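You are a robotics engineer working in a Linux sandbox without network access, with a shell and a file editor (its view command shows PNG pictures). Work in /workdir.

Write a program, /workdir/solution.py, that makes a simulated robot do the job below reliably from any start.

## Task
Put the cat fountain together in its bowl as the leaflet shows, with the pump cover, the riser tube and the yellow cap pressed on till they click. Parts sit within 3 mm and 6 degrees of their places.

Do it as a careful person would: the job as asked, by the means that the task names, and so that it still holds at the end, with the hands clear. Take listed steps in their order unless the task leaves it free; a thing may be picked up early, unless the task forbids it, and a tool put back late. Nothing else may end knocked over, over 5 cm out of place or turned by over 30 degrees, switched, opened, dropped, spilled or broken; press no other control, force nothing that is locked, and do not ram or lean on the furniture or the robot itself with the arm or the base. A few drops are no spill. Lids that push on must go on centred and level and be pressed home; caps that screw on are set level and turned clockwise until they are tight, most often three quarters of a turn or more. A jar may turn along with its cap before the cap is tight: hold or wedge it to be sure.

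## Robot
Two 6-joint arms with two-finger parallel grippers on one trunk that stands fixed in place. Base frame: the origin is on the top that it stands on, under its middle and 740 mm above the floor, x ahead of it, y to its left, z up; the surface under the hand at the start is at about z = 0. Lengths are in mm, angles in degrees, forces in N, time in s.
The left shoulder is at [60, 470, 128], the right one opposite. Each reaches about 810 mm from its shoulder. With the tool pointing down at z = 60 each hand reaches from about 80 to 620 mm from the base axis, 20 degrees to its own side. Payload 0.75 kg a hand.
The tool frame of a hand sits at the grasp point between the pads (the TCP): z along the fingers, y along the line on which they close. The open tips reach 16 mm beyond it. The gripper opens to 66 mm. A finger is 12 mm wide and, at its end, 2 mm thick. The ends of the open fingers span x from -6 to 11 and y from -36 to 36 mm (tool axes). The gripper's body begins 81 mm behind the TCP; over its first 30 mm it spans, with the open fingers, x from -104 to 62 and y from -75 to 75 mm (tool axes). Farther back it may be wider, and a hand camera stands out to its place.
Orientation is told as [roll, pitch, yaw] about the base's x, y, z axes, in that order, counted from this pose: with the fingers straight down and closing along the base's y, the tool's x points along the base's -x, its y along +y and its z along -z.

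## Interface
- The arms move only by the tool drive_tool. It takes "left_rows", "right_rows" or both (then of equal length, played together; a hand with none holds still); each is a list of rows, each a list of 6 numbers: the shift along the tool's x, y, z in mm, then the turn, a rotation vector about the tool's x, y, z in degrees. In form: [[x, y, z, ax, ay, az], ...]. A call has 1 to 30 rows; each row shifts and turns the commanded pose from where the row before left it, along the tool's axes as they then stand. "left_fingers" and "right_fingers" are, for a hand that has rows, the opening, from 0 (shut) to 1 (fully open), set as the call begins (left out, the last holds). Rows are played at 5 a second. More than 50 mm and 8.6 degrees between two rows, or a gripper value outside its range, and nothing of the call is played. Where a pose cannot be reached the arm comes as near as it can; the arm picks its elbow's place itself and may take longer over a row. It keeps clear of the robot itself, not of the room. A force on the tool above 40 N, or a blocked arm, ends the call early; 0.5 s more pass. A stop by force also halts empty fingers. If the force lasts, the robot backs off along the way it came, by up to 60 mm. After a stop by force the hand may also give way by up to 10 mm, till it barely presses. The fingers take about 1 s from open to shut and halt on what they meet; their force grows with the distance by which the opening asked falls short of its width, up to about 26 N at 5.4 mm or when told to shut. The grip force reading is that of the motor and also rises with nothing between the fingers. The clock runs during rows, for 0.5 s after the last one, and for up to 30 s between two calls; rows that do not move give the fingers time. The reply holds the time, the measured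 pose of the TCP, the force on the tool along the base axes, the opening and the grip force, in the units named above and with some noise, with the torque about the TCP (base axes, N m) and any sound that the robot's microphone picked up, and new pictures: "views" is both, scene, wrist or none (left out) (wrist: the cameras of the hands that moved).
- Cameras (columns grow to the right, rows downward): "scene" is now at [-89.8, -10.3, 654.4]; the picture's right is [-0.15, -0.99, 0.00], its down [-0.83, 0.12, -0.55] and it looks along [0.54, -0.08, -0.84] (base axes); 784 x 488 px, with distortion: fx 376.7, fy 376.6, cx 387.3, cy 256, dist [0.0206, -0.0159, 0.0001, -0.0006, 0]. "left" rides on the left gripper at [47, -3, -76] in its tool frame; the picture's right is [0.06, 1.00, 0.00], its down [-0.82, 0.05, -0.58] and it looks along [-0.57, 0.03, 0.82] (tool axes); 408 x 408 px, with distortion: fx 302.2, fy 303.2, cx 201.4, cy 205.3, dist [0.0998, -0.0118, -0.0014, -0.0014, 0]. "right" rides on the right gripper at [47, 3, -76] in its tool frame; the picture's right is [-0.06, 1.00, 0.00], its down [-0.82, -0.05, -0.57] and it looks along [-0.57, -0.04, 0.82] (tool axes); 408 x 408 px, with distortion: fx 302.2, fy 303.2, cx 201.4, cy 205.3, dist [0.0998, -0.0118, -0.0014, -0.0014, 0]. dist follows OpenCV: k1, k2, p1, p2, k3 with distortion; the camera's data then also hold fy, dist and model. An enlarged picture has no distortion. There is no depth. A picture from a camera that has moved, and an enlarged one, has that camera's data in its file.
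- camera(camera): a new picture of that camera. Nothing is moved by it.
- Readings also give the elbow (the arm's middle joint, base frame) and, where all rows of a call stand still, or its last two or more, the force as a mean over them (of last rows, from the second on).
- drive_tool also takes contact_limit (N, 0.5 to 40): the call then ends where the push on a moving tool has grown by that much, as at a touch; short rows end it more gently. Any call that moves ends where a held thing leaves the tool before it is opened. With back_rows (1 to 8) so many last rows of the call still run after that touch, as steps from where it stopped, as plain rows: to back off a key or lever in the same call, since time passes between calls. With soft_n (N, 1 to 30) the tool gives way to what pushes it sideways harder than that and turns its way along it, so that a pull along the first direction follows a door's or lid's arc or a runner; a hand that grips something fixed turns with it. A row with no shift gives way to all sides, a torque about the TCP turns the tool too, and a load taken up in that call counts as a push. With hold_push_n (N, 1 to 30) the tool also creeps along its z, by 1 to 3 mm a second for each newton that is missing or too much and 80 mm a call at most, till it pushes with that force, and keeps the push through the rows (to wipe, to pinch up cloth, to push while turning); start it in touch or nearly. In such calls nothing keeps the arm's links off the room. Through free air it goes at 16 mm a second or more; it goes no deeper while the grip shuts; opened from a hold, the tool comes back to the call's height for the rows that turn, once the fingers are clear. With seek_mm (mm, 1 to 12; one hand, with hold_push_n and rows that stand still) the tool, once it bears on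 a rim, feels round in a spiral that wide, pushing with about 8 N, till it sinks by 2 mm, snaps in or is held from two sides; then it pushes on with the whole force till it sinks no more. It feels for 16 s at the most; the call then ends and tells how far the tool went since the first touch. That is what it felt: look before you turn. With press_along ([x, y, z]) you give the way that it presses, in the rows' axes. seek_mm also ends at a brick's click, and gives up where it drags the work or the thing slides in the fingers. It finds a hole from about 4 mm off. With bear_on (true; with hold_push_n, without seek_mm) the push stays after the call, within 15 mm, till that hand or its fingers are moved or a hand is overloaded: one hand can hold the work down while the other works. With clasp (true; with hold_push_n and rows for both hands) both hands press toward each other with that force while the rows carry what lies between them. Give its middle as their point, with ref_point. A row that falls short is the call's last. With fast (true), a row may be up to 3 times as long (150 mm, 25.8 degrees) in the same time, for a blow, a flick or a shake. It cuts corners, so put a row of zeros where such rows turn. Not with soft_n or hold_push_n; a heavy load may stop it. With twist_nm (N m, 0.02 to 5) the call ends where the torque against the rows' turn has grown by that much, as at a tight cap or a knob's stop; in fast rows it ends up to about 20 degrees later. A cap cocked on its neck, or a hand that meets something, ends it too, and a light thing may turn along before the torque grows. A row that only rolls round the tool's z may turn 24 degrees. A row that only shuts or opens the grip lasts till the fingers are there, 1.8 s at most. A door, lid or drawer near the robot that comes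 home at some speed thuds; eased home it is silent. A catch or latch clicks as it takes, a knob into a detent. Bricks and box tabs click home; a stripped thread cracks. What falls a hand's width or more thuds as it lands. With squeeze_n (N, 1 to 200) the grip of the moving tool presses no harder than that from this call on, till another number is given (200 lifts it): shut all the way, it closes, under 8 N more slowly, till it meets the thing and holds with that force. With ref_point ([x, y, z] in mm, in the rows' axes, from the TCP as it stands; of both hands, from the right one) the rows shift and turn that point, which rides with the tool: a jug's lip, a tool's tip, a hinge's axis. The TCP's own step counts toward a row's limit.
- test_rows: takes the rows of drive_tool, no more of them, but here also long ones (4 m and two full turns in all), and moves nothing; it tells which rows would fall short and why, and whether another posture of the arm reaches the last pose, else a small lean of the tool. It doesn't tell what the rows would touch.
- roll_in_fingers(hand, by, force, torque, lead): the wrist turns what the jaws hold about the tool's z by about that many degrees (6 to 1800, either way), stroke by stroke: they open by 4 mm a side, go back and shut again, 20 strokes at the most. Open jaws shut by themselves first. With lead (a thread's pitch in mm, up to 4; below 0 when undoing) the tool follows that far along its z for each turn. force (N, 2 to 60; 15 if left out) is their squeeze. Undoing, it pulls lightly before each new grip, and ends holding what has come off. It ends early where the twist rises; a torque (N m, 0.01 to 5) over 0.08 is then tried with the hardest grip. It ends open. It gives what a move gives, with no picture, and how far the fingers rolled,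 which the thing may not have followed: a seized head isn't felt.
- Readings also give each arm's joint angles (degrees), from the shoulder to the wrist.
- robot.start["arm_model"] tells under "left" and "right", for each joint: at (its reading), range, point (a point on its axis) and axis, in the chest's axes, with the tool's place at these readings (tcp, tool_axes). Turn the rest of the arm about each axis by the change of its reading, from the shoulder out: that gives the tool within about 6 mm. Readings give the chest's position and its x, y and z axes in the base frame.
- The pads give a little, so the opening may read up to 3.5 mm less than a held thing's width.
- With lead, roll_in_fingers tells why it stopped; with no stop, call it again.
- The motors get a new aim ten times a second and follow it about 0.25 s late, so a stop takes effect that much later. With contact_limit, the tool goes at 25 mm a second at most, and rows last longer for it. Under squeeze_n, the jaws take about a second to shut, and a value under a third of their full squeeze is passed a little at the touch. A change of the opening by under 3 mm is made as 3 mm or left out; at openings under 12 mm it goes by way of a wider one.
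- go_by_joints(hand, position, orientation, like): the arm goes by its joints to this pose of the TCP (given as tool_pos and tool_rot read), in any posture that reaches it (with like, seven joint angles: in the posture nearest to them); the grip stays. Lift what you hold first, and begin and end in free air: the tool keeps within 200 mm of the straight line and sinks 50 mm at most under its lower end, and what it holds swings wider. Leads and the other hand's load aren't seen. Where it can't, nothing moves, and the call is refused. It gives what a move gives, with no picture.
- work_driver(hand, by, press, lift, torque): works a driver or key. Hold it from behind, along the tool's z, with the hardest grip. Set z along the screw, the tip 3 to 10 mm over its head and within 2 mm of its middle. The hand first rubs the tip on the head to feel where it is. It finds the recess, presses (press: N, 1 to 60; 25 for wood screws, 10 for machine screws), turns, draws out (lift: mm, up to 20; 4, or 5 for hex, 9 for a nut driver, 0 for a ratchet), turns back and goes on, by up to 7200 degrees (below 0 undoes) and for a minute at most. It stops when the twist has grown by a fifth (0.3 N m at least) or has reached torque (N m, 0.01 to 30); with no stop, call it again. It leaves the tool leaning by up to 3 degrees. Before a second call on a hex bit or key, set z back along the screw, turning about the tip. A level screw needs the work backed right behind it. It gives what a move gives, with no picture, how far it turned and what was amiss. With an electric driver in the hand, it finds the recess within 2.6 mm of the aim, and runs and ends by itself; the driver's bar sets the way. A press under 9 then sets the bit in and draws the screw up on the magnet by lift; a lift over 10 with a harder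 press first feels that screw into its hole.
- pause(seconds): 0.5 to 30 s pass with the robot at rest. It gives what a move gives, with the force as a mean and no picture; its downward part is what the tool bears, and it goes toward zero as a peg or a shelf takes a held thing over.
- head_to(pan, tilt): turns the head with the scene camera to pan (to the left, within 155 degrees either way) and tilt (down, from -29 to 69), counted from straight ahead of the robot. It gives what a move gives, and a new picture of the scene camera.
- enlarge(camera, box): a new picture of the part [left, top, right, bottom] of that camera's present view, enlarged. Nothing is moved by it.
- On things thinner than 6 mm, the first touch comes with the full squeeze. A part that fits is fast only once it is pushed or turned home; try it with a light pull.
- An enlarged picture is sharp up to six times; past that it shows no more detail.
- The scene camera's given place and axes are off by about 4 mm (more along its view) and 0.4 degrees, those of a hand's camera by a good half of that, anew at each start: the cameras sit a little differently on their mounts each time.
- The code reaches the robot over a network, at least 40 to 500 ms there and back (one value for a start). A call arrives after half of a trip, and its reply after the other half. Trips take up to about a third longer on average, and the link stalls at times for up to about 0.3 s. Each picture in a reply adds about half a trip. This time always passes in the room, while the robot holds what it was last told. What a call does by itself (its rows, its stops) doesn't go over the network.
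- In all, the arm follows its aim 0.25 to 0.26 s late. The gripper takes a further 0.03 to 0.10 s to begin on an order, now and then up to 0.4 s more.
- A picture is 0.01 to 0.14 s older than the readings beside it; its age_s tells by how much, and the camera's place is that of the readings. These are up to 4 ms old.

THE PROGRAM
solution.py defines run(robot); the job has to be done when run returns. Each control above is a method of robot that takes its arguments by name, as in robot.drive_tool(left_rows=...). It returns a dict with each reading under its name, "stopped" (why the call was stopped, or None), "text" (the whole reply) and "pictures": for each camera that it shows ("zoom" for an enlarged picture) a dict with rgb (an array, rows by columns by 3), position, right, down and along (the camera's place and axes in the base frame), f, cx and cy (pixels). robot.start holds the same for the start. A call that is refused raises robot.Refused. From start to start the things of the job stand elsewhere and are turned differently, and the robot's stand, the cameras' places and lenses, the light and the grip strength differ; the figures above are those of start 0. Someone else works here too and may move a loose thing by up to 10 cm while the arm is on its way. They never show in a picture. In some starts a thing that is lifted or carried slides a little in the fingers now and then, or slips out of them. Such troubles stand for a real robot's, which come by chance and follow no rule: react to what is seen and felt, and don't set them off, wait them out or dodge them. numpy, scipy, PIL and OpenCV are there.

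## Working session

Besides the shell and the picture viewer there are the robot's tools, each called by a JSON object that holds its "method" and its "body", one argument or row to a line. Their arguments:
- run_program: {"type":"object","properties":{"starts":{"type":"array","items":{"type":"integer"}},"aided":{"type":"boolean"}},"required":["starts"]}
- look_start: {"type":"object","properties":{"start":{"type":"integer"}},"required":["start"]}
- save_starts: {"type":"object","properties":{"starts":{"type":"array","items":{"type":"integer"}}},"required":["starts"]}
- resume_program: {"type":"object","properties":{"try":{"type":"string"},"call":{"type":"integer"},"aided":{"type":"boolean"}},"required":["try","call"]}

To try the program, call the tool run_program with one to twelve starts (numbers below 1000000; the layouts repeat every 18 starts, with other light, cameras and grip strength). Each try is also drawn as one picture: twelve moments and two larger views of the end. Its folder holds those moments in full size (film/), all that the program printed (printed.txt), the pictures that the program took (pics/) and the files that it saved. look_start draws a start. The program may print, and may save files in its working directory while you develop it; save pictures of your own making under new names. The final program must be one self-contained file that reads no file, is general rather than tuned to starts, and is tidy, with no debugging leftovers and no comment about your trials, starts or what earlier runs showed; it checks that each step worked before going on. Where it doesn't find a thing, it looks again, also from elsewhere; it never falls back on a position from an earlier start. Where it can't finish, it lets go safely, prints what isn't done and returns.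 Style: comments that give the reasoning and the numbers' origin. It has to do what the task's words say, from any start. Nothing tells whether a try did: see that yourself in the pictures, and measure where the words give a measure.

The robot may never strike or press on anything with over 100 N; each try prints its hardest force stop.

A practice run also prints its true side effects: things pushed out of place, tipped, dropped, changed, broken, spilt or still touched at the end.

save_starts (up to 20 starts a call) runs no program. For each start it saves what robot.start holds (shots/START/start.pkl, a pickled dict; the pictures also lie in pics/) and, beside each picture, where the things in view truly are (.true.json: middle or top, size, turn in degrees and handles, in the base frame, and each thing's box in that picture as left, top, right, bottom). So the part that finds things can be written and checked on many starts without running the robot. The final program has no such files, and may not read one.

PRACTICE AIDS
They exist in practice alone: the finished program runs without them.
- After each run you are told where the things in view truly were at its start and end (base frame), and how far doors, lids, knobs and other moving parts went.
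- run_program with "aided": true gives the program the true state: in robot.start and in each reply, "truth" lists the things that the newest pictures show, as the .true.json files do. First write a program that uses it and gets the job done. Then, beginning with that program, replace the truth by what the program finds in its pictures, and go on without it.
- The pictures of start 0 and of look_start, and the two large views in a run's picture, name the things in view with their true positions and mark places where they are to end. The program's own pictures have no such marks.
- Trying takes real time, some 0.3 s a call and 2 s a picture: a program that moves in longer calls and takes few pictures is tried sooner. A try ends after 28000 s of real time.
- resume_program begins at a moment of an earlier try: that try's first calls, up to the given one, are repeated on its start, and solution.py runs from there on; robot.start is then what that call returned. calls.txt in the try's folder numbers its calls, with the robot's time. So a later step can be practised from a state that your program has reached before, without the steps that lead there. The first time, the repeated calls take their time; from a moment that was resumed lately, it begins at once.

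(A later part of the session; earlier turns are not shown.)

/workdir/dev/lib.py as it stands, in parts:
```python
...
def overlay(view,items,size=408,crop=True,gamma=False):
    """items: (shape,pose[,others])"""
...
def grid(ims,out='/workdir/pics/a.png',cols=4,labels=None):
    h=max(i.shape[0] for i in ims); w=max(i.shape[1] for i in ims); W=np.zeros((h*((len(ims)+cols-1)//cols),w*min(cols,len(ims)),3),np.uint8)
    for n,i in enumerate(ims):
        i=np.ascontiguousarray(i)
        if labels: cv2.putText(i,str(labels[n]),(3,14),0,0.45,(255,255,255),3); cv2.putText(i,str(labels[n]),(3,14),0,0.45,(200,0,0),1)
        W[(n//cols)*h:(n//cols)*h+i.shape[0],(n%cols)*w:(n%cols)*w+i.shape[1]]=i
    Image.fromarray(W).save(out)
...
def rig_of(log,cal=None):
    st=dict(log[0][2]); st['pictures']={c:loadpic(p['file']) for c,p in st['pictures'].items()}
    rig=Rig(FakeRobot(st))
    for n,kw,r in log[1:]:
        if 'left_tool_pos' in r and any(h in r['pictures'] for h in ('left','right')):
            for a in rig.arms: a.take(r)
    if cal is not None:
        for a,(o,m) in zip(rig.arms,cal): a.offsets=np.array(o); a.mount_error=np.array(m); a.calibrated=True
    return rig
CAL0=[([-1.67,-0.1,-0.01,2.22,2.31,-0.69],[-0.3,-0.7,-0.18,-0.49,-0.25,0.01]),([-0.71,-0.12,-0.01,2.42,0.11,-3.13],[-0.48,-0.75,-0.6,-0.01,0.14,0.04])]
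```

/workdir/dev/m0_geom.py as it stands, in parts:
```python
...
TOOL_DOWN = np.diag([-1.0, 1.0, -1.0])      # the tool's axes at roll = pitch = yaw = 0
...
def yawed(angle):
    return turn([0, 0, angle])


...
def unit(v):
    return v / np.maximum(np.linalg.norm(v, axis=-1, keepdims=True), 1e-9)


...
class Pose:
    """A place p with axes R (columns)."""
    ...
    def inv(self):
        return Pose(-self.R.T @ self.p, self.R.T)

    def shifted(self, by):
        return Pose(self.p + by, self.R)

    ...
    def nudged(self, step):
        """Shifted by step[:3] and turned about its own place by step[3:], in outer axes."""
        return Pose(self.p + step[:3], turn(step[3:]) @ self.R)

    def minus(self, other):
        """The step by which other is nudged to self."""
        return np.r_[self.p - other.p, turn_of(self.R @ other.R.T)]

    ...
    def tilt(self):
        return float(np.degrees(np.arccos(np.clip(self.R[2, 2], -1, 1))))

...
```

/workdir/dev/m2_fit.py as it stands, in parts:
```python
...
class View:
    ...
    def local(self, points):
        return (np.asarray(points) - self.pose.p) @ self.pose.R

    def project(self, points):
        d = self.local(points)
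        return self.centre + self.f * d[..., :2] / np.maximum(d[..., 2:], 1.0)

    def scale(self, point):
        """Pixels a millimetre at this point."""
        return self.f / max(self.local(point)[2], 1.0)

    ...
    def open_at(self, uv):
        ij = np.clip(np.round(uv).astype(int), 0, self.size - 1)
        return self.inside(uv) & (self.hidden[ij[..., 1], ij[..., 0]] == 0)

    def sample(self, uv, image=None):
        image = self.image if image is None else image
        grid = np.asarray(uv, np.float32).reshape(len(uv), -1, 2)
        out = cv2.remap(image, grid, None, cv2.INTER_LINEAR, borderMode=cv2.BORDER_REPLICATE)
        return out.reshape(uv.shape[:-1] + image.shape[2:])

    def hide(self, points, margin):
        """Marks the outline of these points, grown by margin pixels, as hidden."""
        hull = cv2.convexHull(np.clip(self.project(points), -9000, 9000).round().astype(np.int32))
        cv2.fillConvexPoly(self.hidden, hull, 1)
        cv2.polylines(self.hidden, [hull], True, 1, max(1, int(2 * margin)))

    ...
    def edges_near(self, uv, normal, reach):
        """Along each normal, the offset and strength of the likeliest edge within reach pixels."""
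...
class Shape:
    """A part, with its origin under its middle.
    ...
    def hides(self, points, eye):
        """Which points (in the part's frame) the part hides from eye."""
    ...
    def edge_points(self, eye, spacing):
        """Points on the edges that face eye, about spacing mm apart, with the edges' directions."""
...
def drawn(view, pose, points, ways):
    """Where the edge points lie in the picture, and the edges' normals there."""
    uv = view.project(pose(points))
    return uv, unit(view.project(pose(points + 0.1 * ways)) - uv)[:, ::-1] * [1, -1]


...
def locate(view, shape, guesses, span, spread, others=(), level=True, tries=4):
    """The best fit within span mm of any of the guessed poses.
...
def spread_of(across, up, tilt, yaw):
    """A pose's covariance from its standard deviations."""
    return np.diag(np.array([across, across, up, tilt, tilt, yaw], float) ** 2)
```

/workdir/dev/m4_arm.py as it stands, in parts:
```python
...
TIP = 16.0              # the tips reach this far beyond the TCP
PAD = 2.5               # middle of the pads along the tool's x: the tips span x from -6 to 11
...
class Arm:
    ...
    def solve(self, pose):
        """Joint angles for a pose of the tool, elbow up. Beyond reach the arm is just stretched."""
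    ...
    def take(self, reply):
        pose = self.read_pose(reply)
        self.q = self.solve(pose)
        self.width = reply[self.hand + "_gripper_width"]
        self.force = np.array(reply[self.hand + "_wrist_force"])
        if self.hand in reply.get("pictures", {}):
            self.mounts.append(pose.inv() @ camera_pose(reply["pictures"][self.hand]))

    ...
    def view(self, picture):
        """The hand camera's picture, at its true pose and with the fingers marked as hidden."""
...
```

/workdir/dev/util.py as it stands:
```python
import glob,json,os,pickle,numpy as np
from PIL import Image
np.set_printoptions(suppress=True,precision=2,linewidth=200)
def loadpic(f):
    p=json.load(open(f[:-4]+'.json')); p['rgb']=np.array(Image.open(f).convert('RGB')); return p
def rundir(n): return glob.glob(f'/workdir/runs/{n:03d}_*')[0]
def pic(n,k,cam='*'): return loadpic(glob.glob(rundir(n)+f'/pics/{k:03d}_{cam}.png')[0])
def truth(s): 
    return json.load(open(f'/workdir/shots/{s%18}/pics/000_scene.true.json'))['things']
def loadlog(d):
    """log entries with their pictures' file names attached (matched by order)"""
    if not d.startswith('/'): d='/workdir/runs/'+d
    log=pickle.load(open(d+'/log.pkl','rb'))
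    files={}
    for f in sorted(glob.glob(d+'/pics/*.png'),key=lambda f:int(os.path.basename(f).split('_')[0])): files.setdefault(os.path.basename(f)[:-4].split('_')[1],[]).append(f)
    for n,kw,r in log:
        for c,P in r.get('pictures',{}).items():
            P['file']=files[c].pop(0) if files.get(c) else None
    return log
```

View /workdir/pics/a.png

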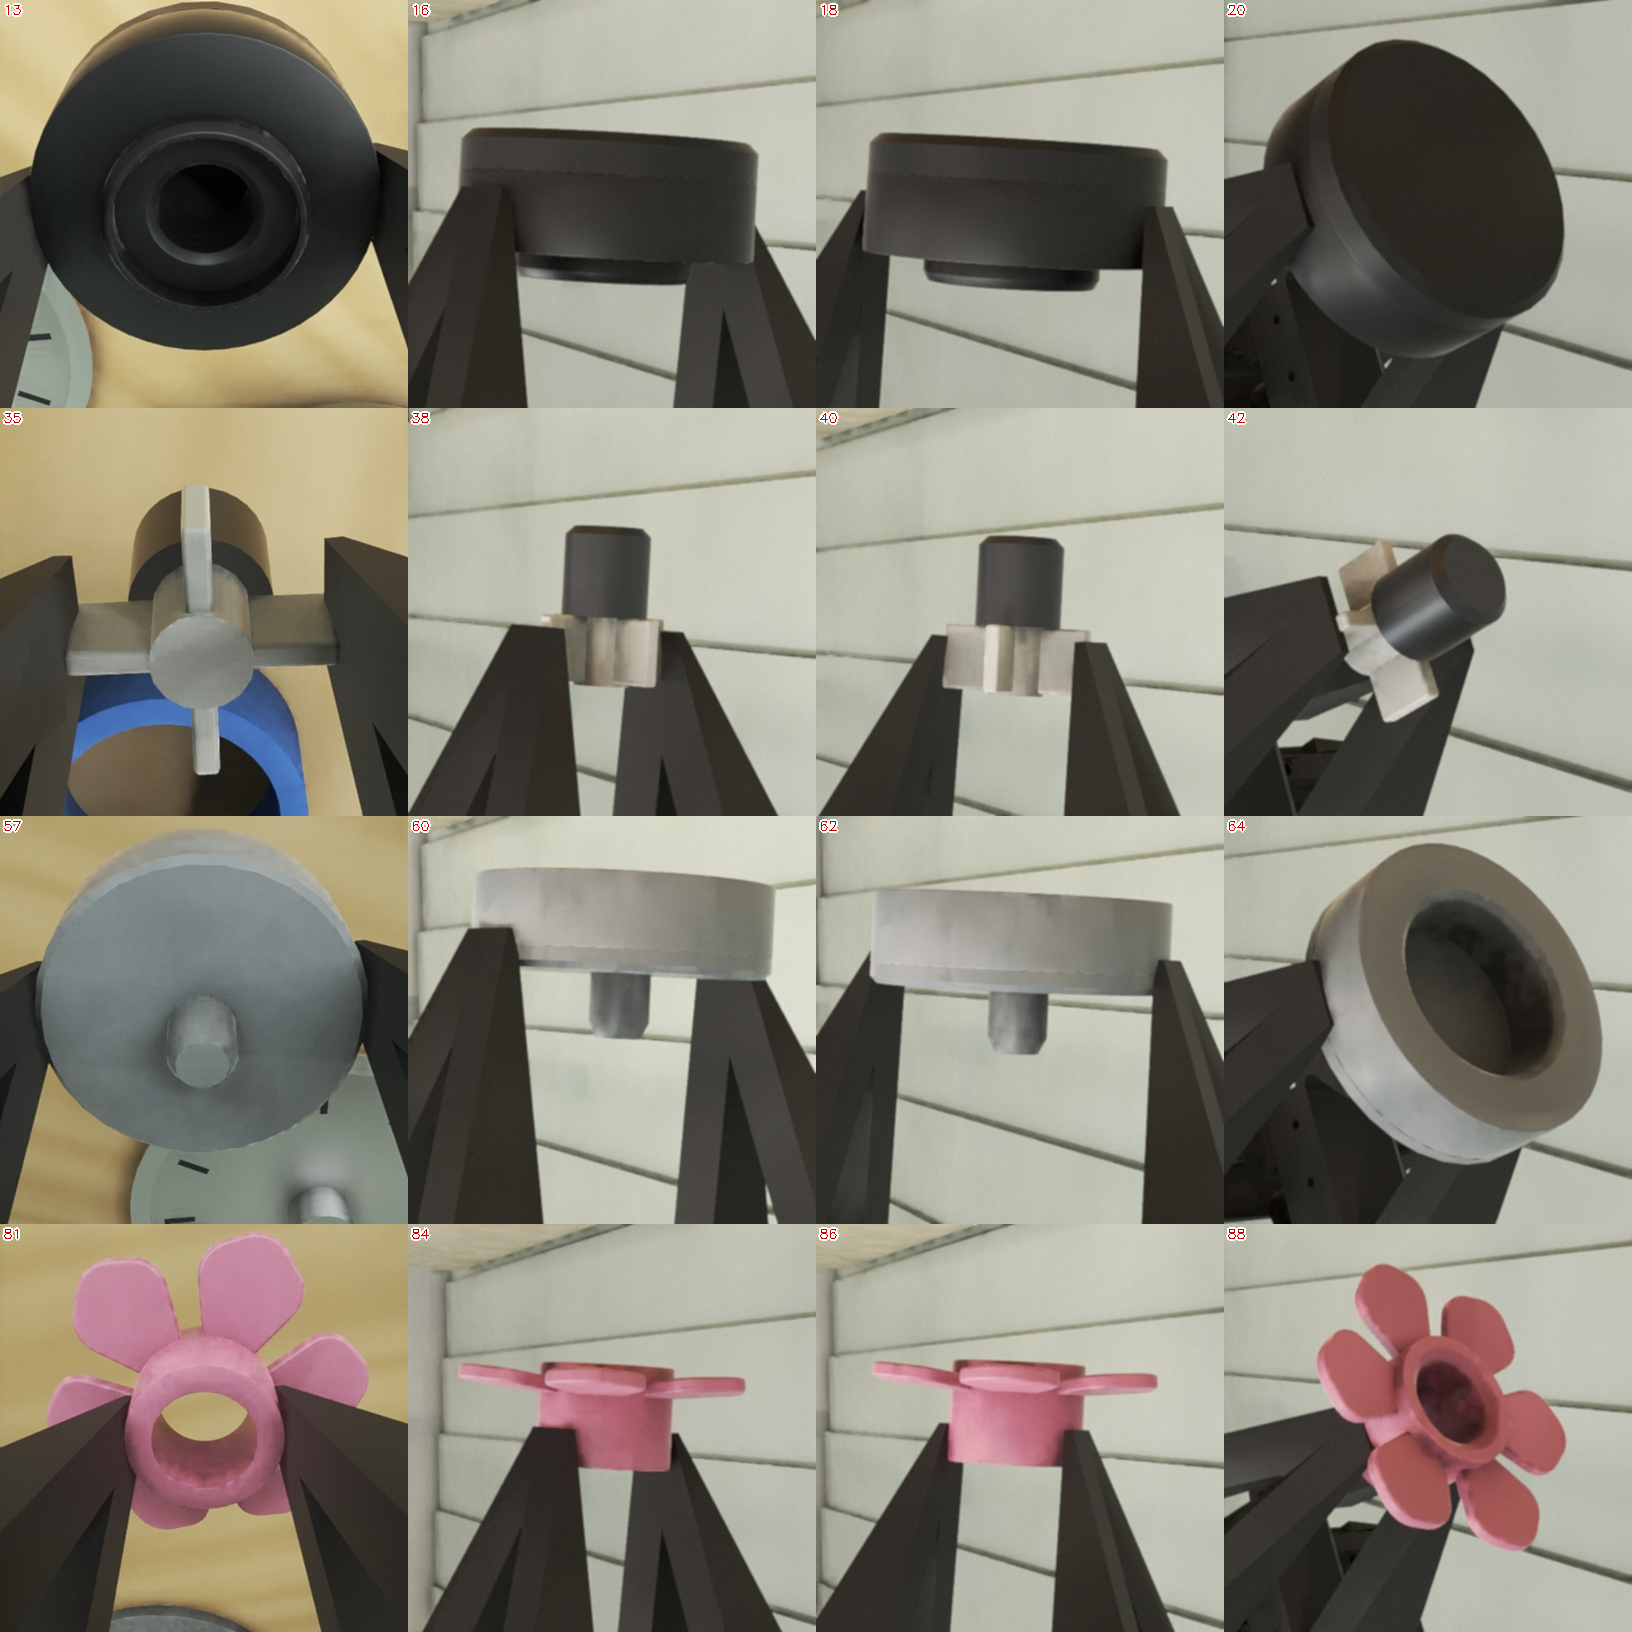

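View /workdir/pics/b.png

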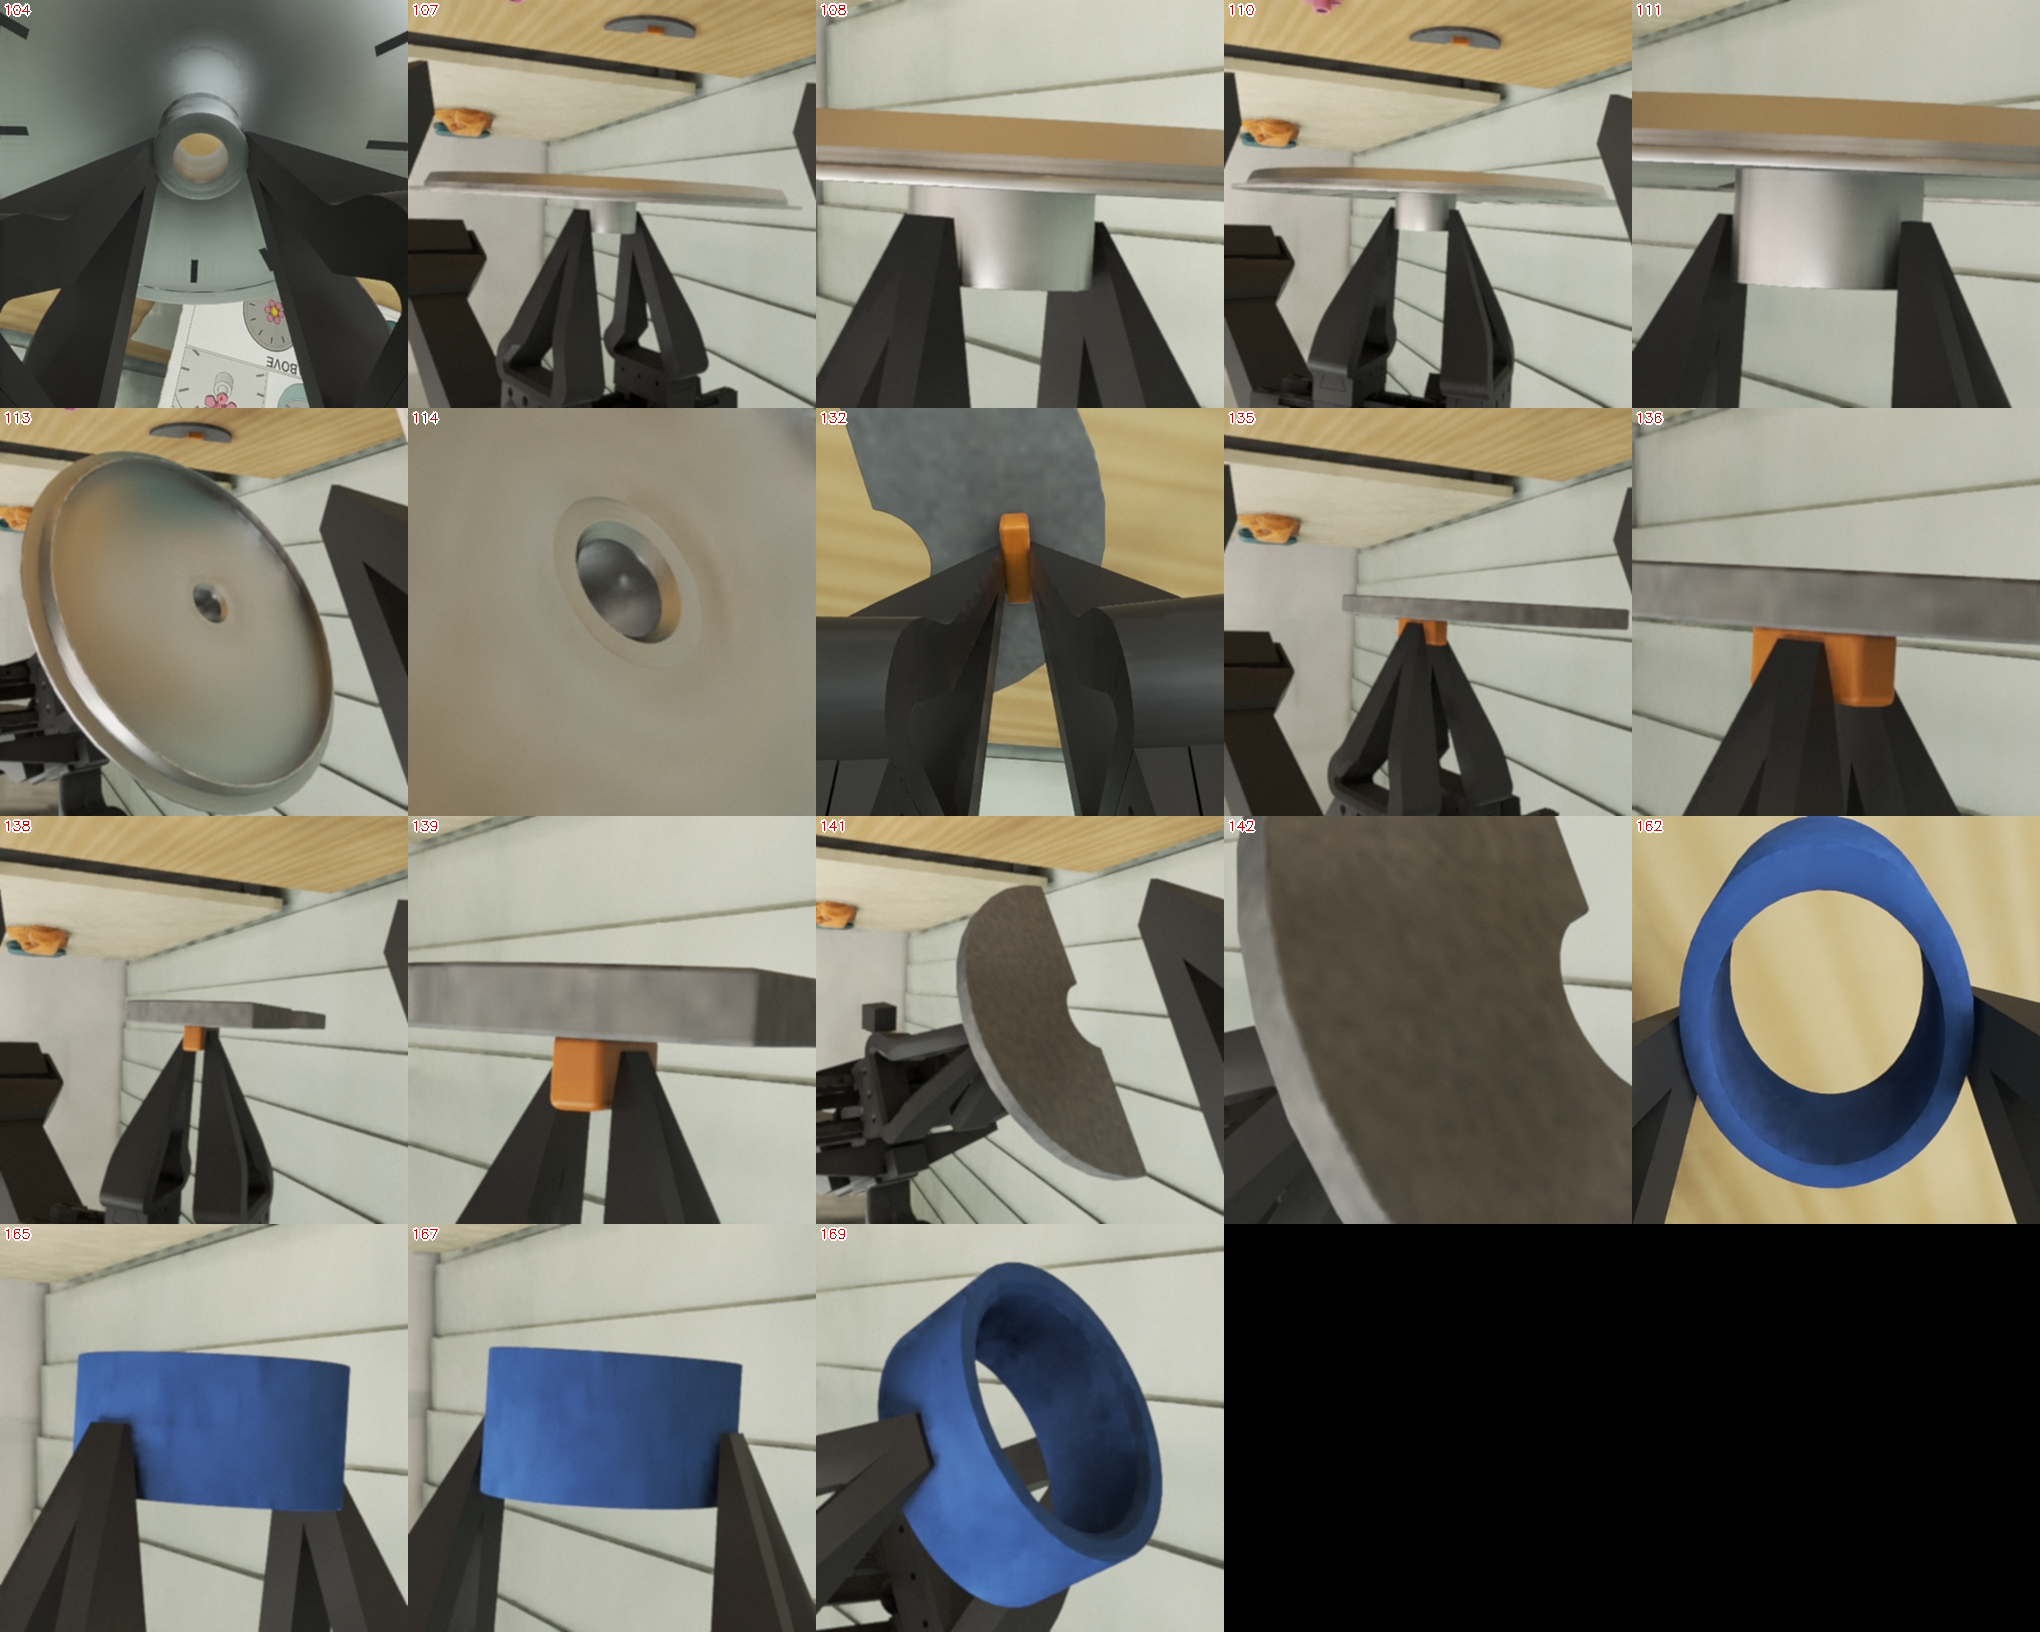

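View /workdir/pics/c.png

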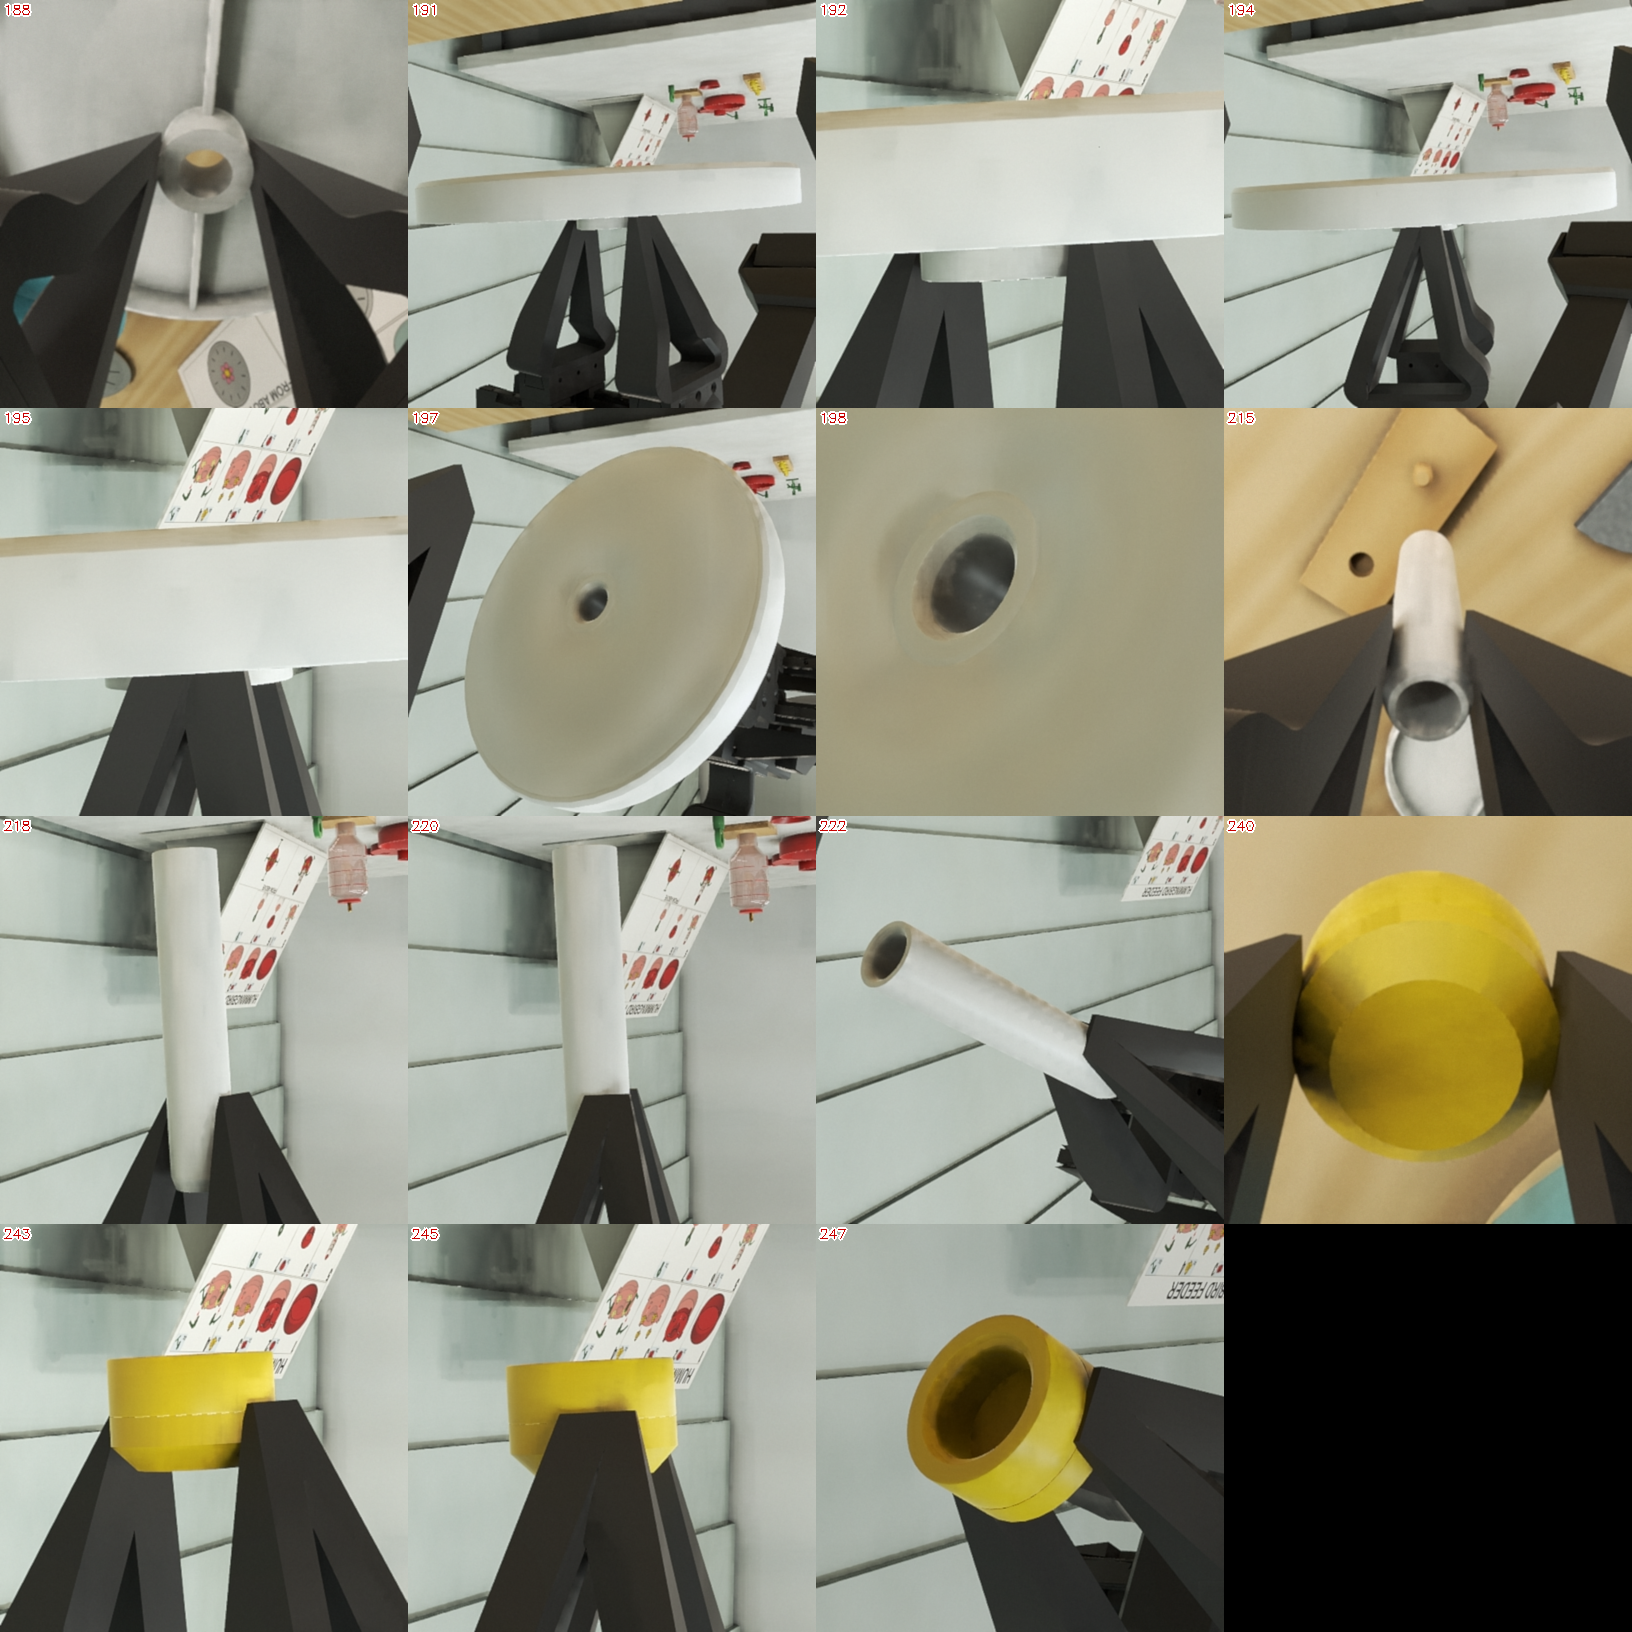

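```bash
cd /workdir/dev; cat > g4.py <<'E'
from lib import *
log=loadlog('010_start0'); rig=rig_of(log,CAL0); R,L=rig.arms
def state(k):
    for j in range(k,0,-1):
        if 'left_tool_pos' in log[j][2]:
            for a in rig.arms: a.take({**log[j][2],'pictures':{}})
            return
def v10(k):
    state(k); a=R if log[k][1]['camera']=='right' else L
    return a.view(loadpic(log[k][2]['pictures']['zoom']['file']))
def held(k,a,tips):
    state(k); return a.pose@Pose([PAD,0,TIP+tips],TOOL_DOWN)
def hide_fingers(v,a):
    outline = [(-2.5, 17, 3), (11, 17, 3), (-12, -46, 20), (21, -32, 16), (36, -60, 22)]
    for side in (-1,1): v.hide(a.pose([(x, side*(a.width/2+y), z) for x,z,t in outline for y in (0,t)]),10)
def geofit(make,th,sig,views,poses,iters=(5,4,3,2,2,1.5,1.5)):
    """make(th)->Shape; joint fit of th and poses"""
    th=np.array(th,float); th0=th.copy(); sig=np.array(sig,float); n=len(th); P0=list(poses); poses=list(poses)
    for reach in iters:
        sh=make(th); H=np.zeros((n+6*len(views),)*2); g=np.zeros(len(H)); shares=[]
        H[:n,:n]=np.diag(1/sig**2); g[:n]=(th0-th)/sig**2
        for i,(v,pose) in enumerate(zip(views,poses)):
            eye=pose.inv()(v.pose.p); sp=5/v.scale(pose.p)
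            def raw(s):
                keep=s.hides; s.hides=lambda p,e:np.zeros(len(p),bool); out=s.edge_points(eye,sp); s.hides=keep; return out
            pts,ways=raw(sh); ok=~sh.hides(pts,eye)&v.open_at(v.project(pose(pts)))
            D=[]
            for j in range(n):
                for e in (1e-4,-1e-4):
                    t=th.copy(); t[j]+=e; p2=raw(make(t))[0]
                    if p2.shape==pts.shape: break
                D.append((p2-pts)[ok]/e)
            pts,ways=pts[ok],ways[ok]; uv,normal=drawn(v,pose,pts,ways); miss,st=v.edges_near(uv,normal,reach)
            at=pose(pts); d=v.local(at)
            pull=np.column_stack([normal*v.f,-(normal*(uv-v.centre)).sum(1)])/d[:,2:]@v.pose.R.T
            J=np.zeros((len(pts),len(H))); J[:,:n]=np.array([(pull*(x@pose.R.T)).sum(1) for x in D]).T
            s=slice(n+6*i,n+6*i+6); J[:,s]=np.hstack([pull,np.radians(np.cross(at-pose.p,pull))])
            w=np.clip((st-3)/12,0,1)/(1+(miss/max(.4,reach/4))**2)/.49
            H+=J.T@(J*w[:,None]); g+=J.T@(w*miss); K=np.diag(1/np.array([4,4,4,2,2,4.])**2); H[s,s]+=K; g[s]+=K@P0[i].minus(pose)
            shares.append((np.clip((st-3)/5,0,1)*np.exp(-(miss/.8)**2)).mean())
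        x=np.linalg.solve(H,g); th+=x[:n]; poses=[p.nudged(x[n+6*i:n+6*i+6]) for i,p in enumerate(poses)]
    print('th',th,'sd',np.sqrt(np.diag(np.linalg.inv(H)))[:n],'share',np.array(shares))
    return make(th),poses
def coarse(v,sh,g,depths=(-6,-3,0,3,6),span=10,yaws=(0,)):
    al=unit(g.p-v.pose.p)
    return locate(v,sh,[g.shifted(al*d)@Pose(R=yawed(y)) for d in depths for y in yaws],span,spread_of(5,5,1.5,3),level=False).pose
def rect(v,pose,half,zr,px):
    """orthophoto in the plane through the part's axis"""
    side=unit(np.cross(pose.R[:,2],pose.p-v.pose.p)); r=np.arange(half[0],half[1],1/px); z=np.arange(zr[1],zr[0],-1/px)
    P=pose.p+r[None,:,None]*side+z[:,None,None]*pose.R[:,2]; im=v.sample(v.project(P),v.rgb)
    for a in np.arange(np.ceil(half[0]/5)*5,half[1],5): im[::3,int((a-half[0])*px)]=(255,0,0) if a%10==0 else (0,0,255)
    for a in np.arange(np.floor(zr[1]/5)*5,zr[0],-5): im[int((zr[1]-a)*px),::3]=(255,0,0) if a%10==0 else (0,0,255)
    return im
T={t['name']:np.array(t['centre'])*[1,1,0] for t in truth(0)}
def v5(a,k): a.width=66; return a.view(pic(5,k))
E
cat > t.py <<'E'
from g4 import *
ims=[]
def job(make,th,sig,items):
    sh=make(np.array(th,float)); views=[v for v,g in items]; poses=[coarse(v,sh,g) for v,g in items]
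    sh,poses=geofit(make,th,sig,views,poses)
    for v,p,(_,g) in zip(views,poses,items): ims.append(overlay(v,[(sh,p)],gamma=True)); print('   moved',g.inv()(p.p),p.tilt.__round__(1))
def H(k,a,tips,hide=True):
    v=v10(k); g=held(k,a,tips)
    if hide: hide_fingers(v,a)
    return v,g
pump=lambda t:Shape([(0,0),(t[0],0),(23,t[1]),(23,t[2]),(t[3],t[2]),(t[3],t[4]),(t[5],22),(t[6],22),(t[6],t[9]),(t[7],t[9]),(t[8],t[10]),(t[8],6),(0,6)],circles=[(23,t[1]),(23,t[2]),(t[3],t[2]),(t[5],22),(t[6],22),(t[7],t[9]),(t[8],t[10])],sides=[((23,t[1]),(23,t[2]))])
job(pump,[21.5,1.5,19,13.3,21.2,12.7,12,7.8,6.6,19,17.8],[.5]*11,[(v5(R,15),Pose(T['fountain pump']+[-4.7,-.5,0])),H(13,R,9,False),H(18,R,9),H(20,R,9)])
cover=lambda t:Shape([(t[0],0),(23,0),(23,t[1]),(t[2],t[3]),(t[4],t[3]),(t[4],t[5]),(t[6],24),(0,24),(0,11),(t[7],11),(t[7],t[8])],circles=[(t[0],0),(23,0),(23,t[1]),(t[2],t[3]),(t[4],t[3]),(t[6],24)],sides=[((23,0),(23,t[1])),((t[4],t[3]),(t[4],t[5]))])
job(cover,[14.5,13,22,14,4.5,21.5,3.4,13.5,1],[.5]*9,[(v5(R,55),Pose(T['pump cover']+[-6,-.8,0])),H(57,R,8,False),H(62,R,8),H(64,R,8)])
cap=lambda t:Shape([(t[0],0),(11.5,0),(11.5,t[1]),(t[2],t[3]),(0,t[3]),(0,8),(7.4,8),(7.4,1)],circles=[(t[0],0),(11.5,0),(11.5,t[1]),(t[2],t[3])],sides=[((11.5,0),(11.5,t[1]))])
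job(cap,[8.3,12.5,8,16],[.5]*4,[(v5(L,82),Pose(T['bubbler cap']+[-.6,-2,0])),H(240,L,6,False),H(243,L,6),H(247,L,6)])
riser=lambda t:Shape([(t[0],0),(t[1],0),(t[1],t[2]),(t[3],t[5]),(t[4],t[5]),(t[4],1)],circles=[(t[0],0),(t[1],0),(t[3],t[5]),(t[4],t[5])],sides=[((t[1],0),(t[1],t[2]))])
job(riser,[5.5,7.25,74,6.3,4.8,76],[.5,.3,.5,.5,.5,.01],[(v5(L,77),Pose(T['riser tube']+[-1,-1.5,12])),H(215,L,56,False),H(218,L,56),H(222,L,56)])
grid(ims)
E
python3 t.py
```

```text
th [21.5   2.12 18.55 13.45 21.2  12.61 12.28  7.82  6.57 18.86 17.71] sd [0.5  0.1  0.03 0.02 0.5  0.02 0.02 0.02 0.01 0.04 0.04] share [0.71 0.65 0.57 0.81]
   moved [-0.21 -0.19 -1.22] 0.2
   moved [-1.21  0.08 -1.03] 0.0
   moved [16.46 -4.24  0.26] 0.5
   moved [-1.85  0.55  2.37] 61.5
th [14.61 12.98 22.01 14.04  4.71 21.5   3.37 13.5   1.  ] sd [0.06 0.03 0.01 0.03 0.02 0.5  0.02 0.5  0.5 ] share [0.73 0.72 0.63 0.69]
   moved [-0.12  0.01  0.59] 0.3
   moved [ 0.84 -0.05  4.37] 0.4
   moved [-1.22  1.79 -2.92] 0.8
   moved [0.49 0.88 2.09] 62.5
th [ 8.54 11.91  8.   15.5 ] sd [0.07 0.05 0.01 0.05] share [0.86 0.87 0.82 0.76]
   moved [ 0.12 -0.4  -0.32] 0.3
   moved [ 1.51 -0.33 -1.21] 0.5
   moved [-0.29  2.01 -2.54] 1.6
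   moved [-1.7   2.33  0.94] 61.7
th [ 5.92  7.3  74.    6.16  4.94 76.  ] sd [0.08 0.06 0.5  0.09 0.07 0.01] share [0.9  0.88 0.69 0.69]
   moved [ 0.08 -0.04  2.19] 0.7
   moved [ 2.22 -0.28  1.93] 0.5
   moved [ 2.63  1.56 -0.79] 0.7
   moved [-0.09  2.82  2.2 ] 61.7
```

View /workdir/pics/a.png

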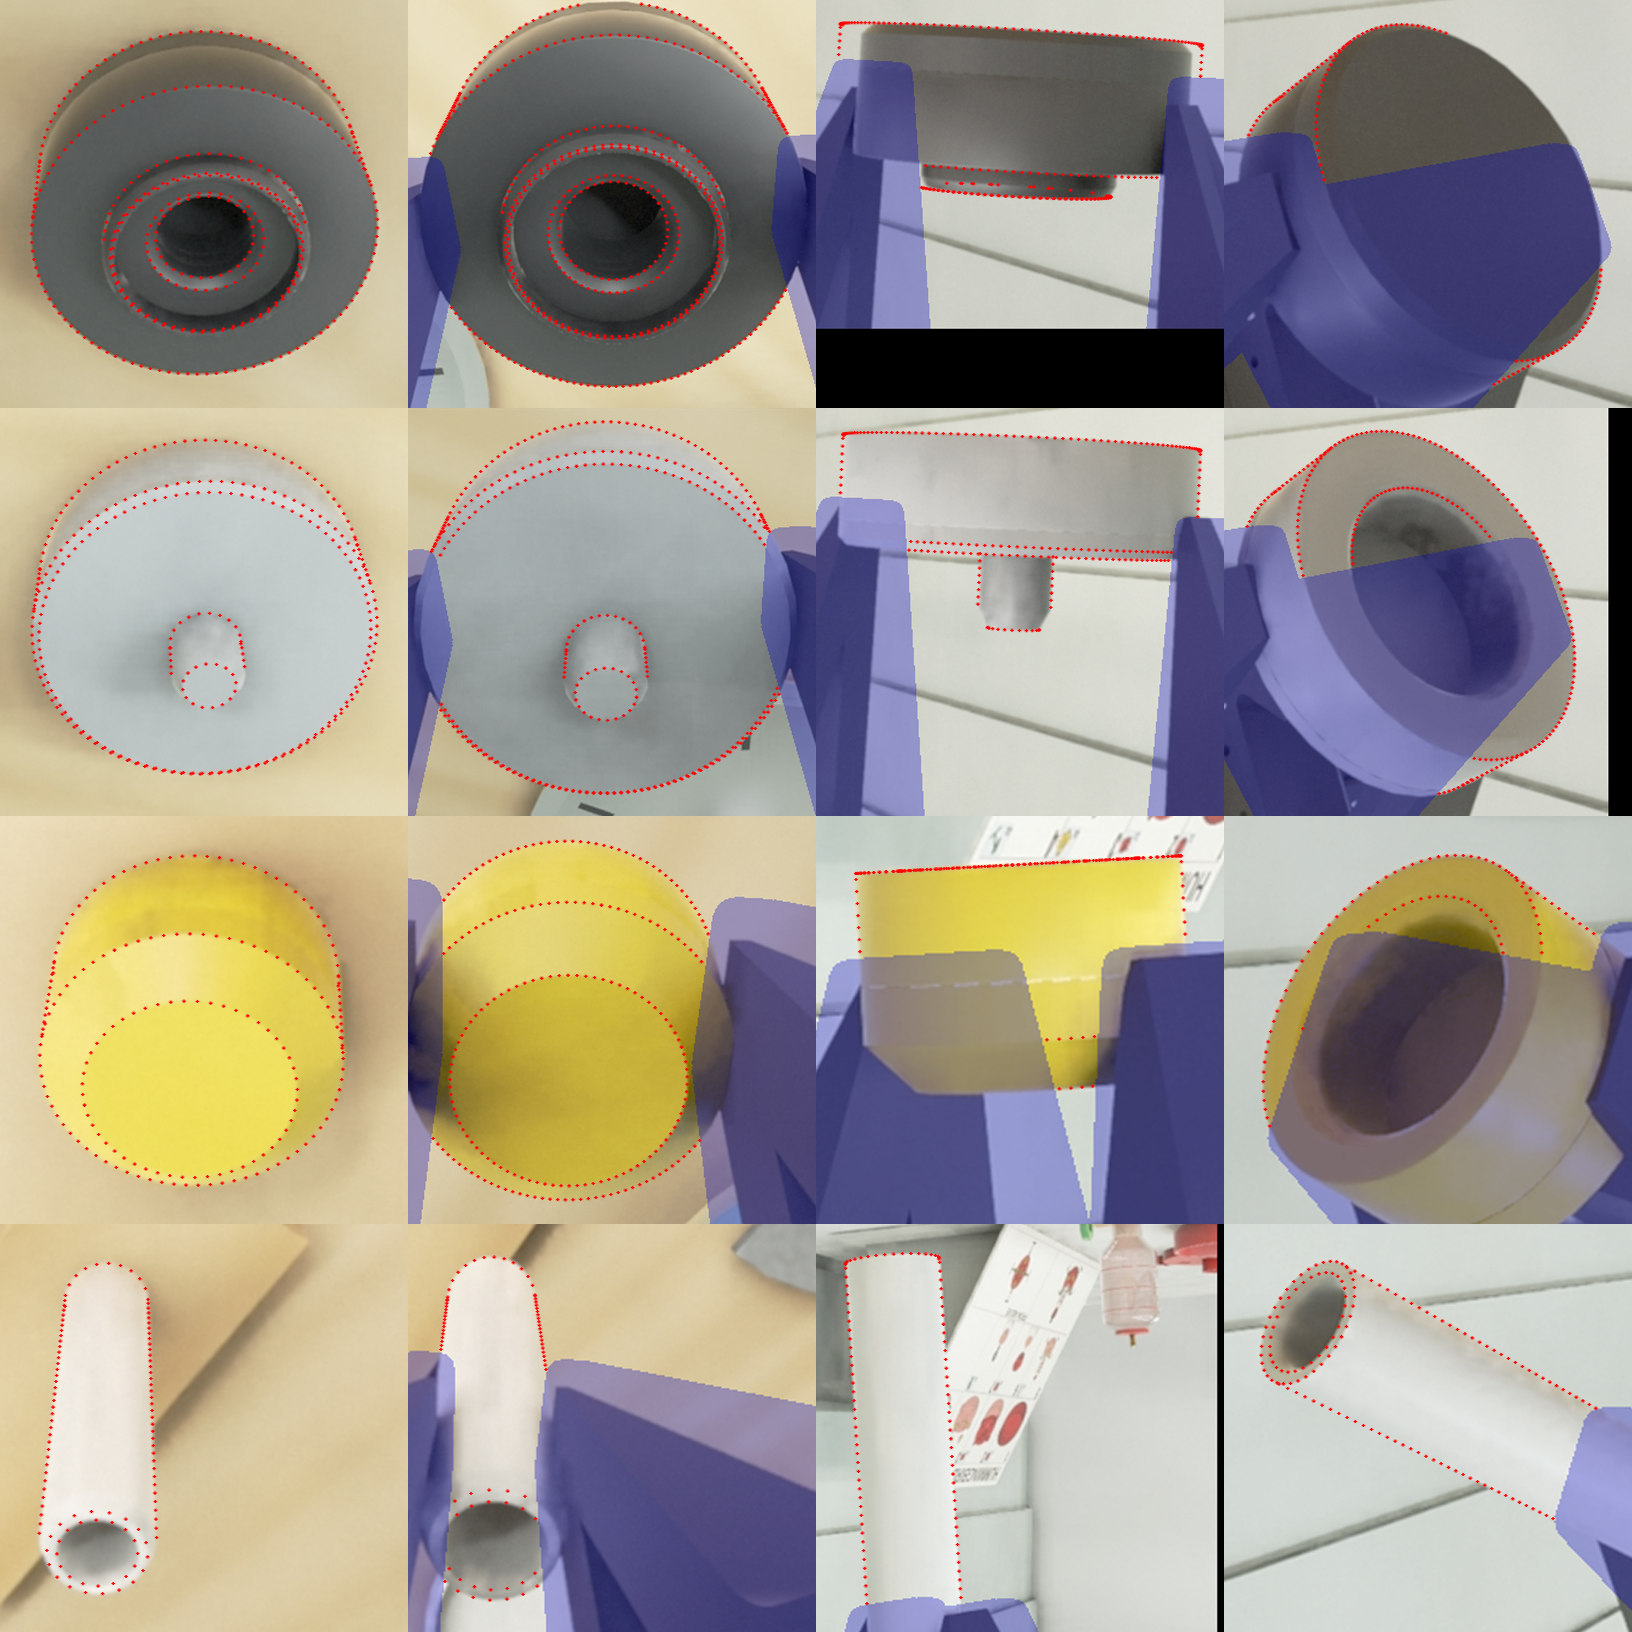

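```bash
cd /workdir/dev; cat > t.py <<'E'
from g4 import *
ims=[rect(v10(110),held(110,R,12),(-92,92),(-6,28),8.5),rect(v10(194),held(194,L,11),(-92,92),(-6,28),8.5)]
row=[rect(v10(86),held(86,R,11.5),(-32,32),(-6,28),8.5),rect(v10(40),held(40,R,14),(-15,15),(-6,28),8.5),rect(v10(18),held(18,R,9),(-26,26),(-6,28),8.5),rect(v10(136),held(136,R,11),(-19,19),(-6,28),8.5)]
ims.append(np.hstack(row))
grid(ims,cols=1)
E
python3 t.py
```

```text
(no output)
```

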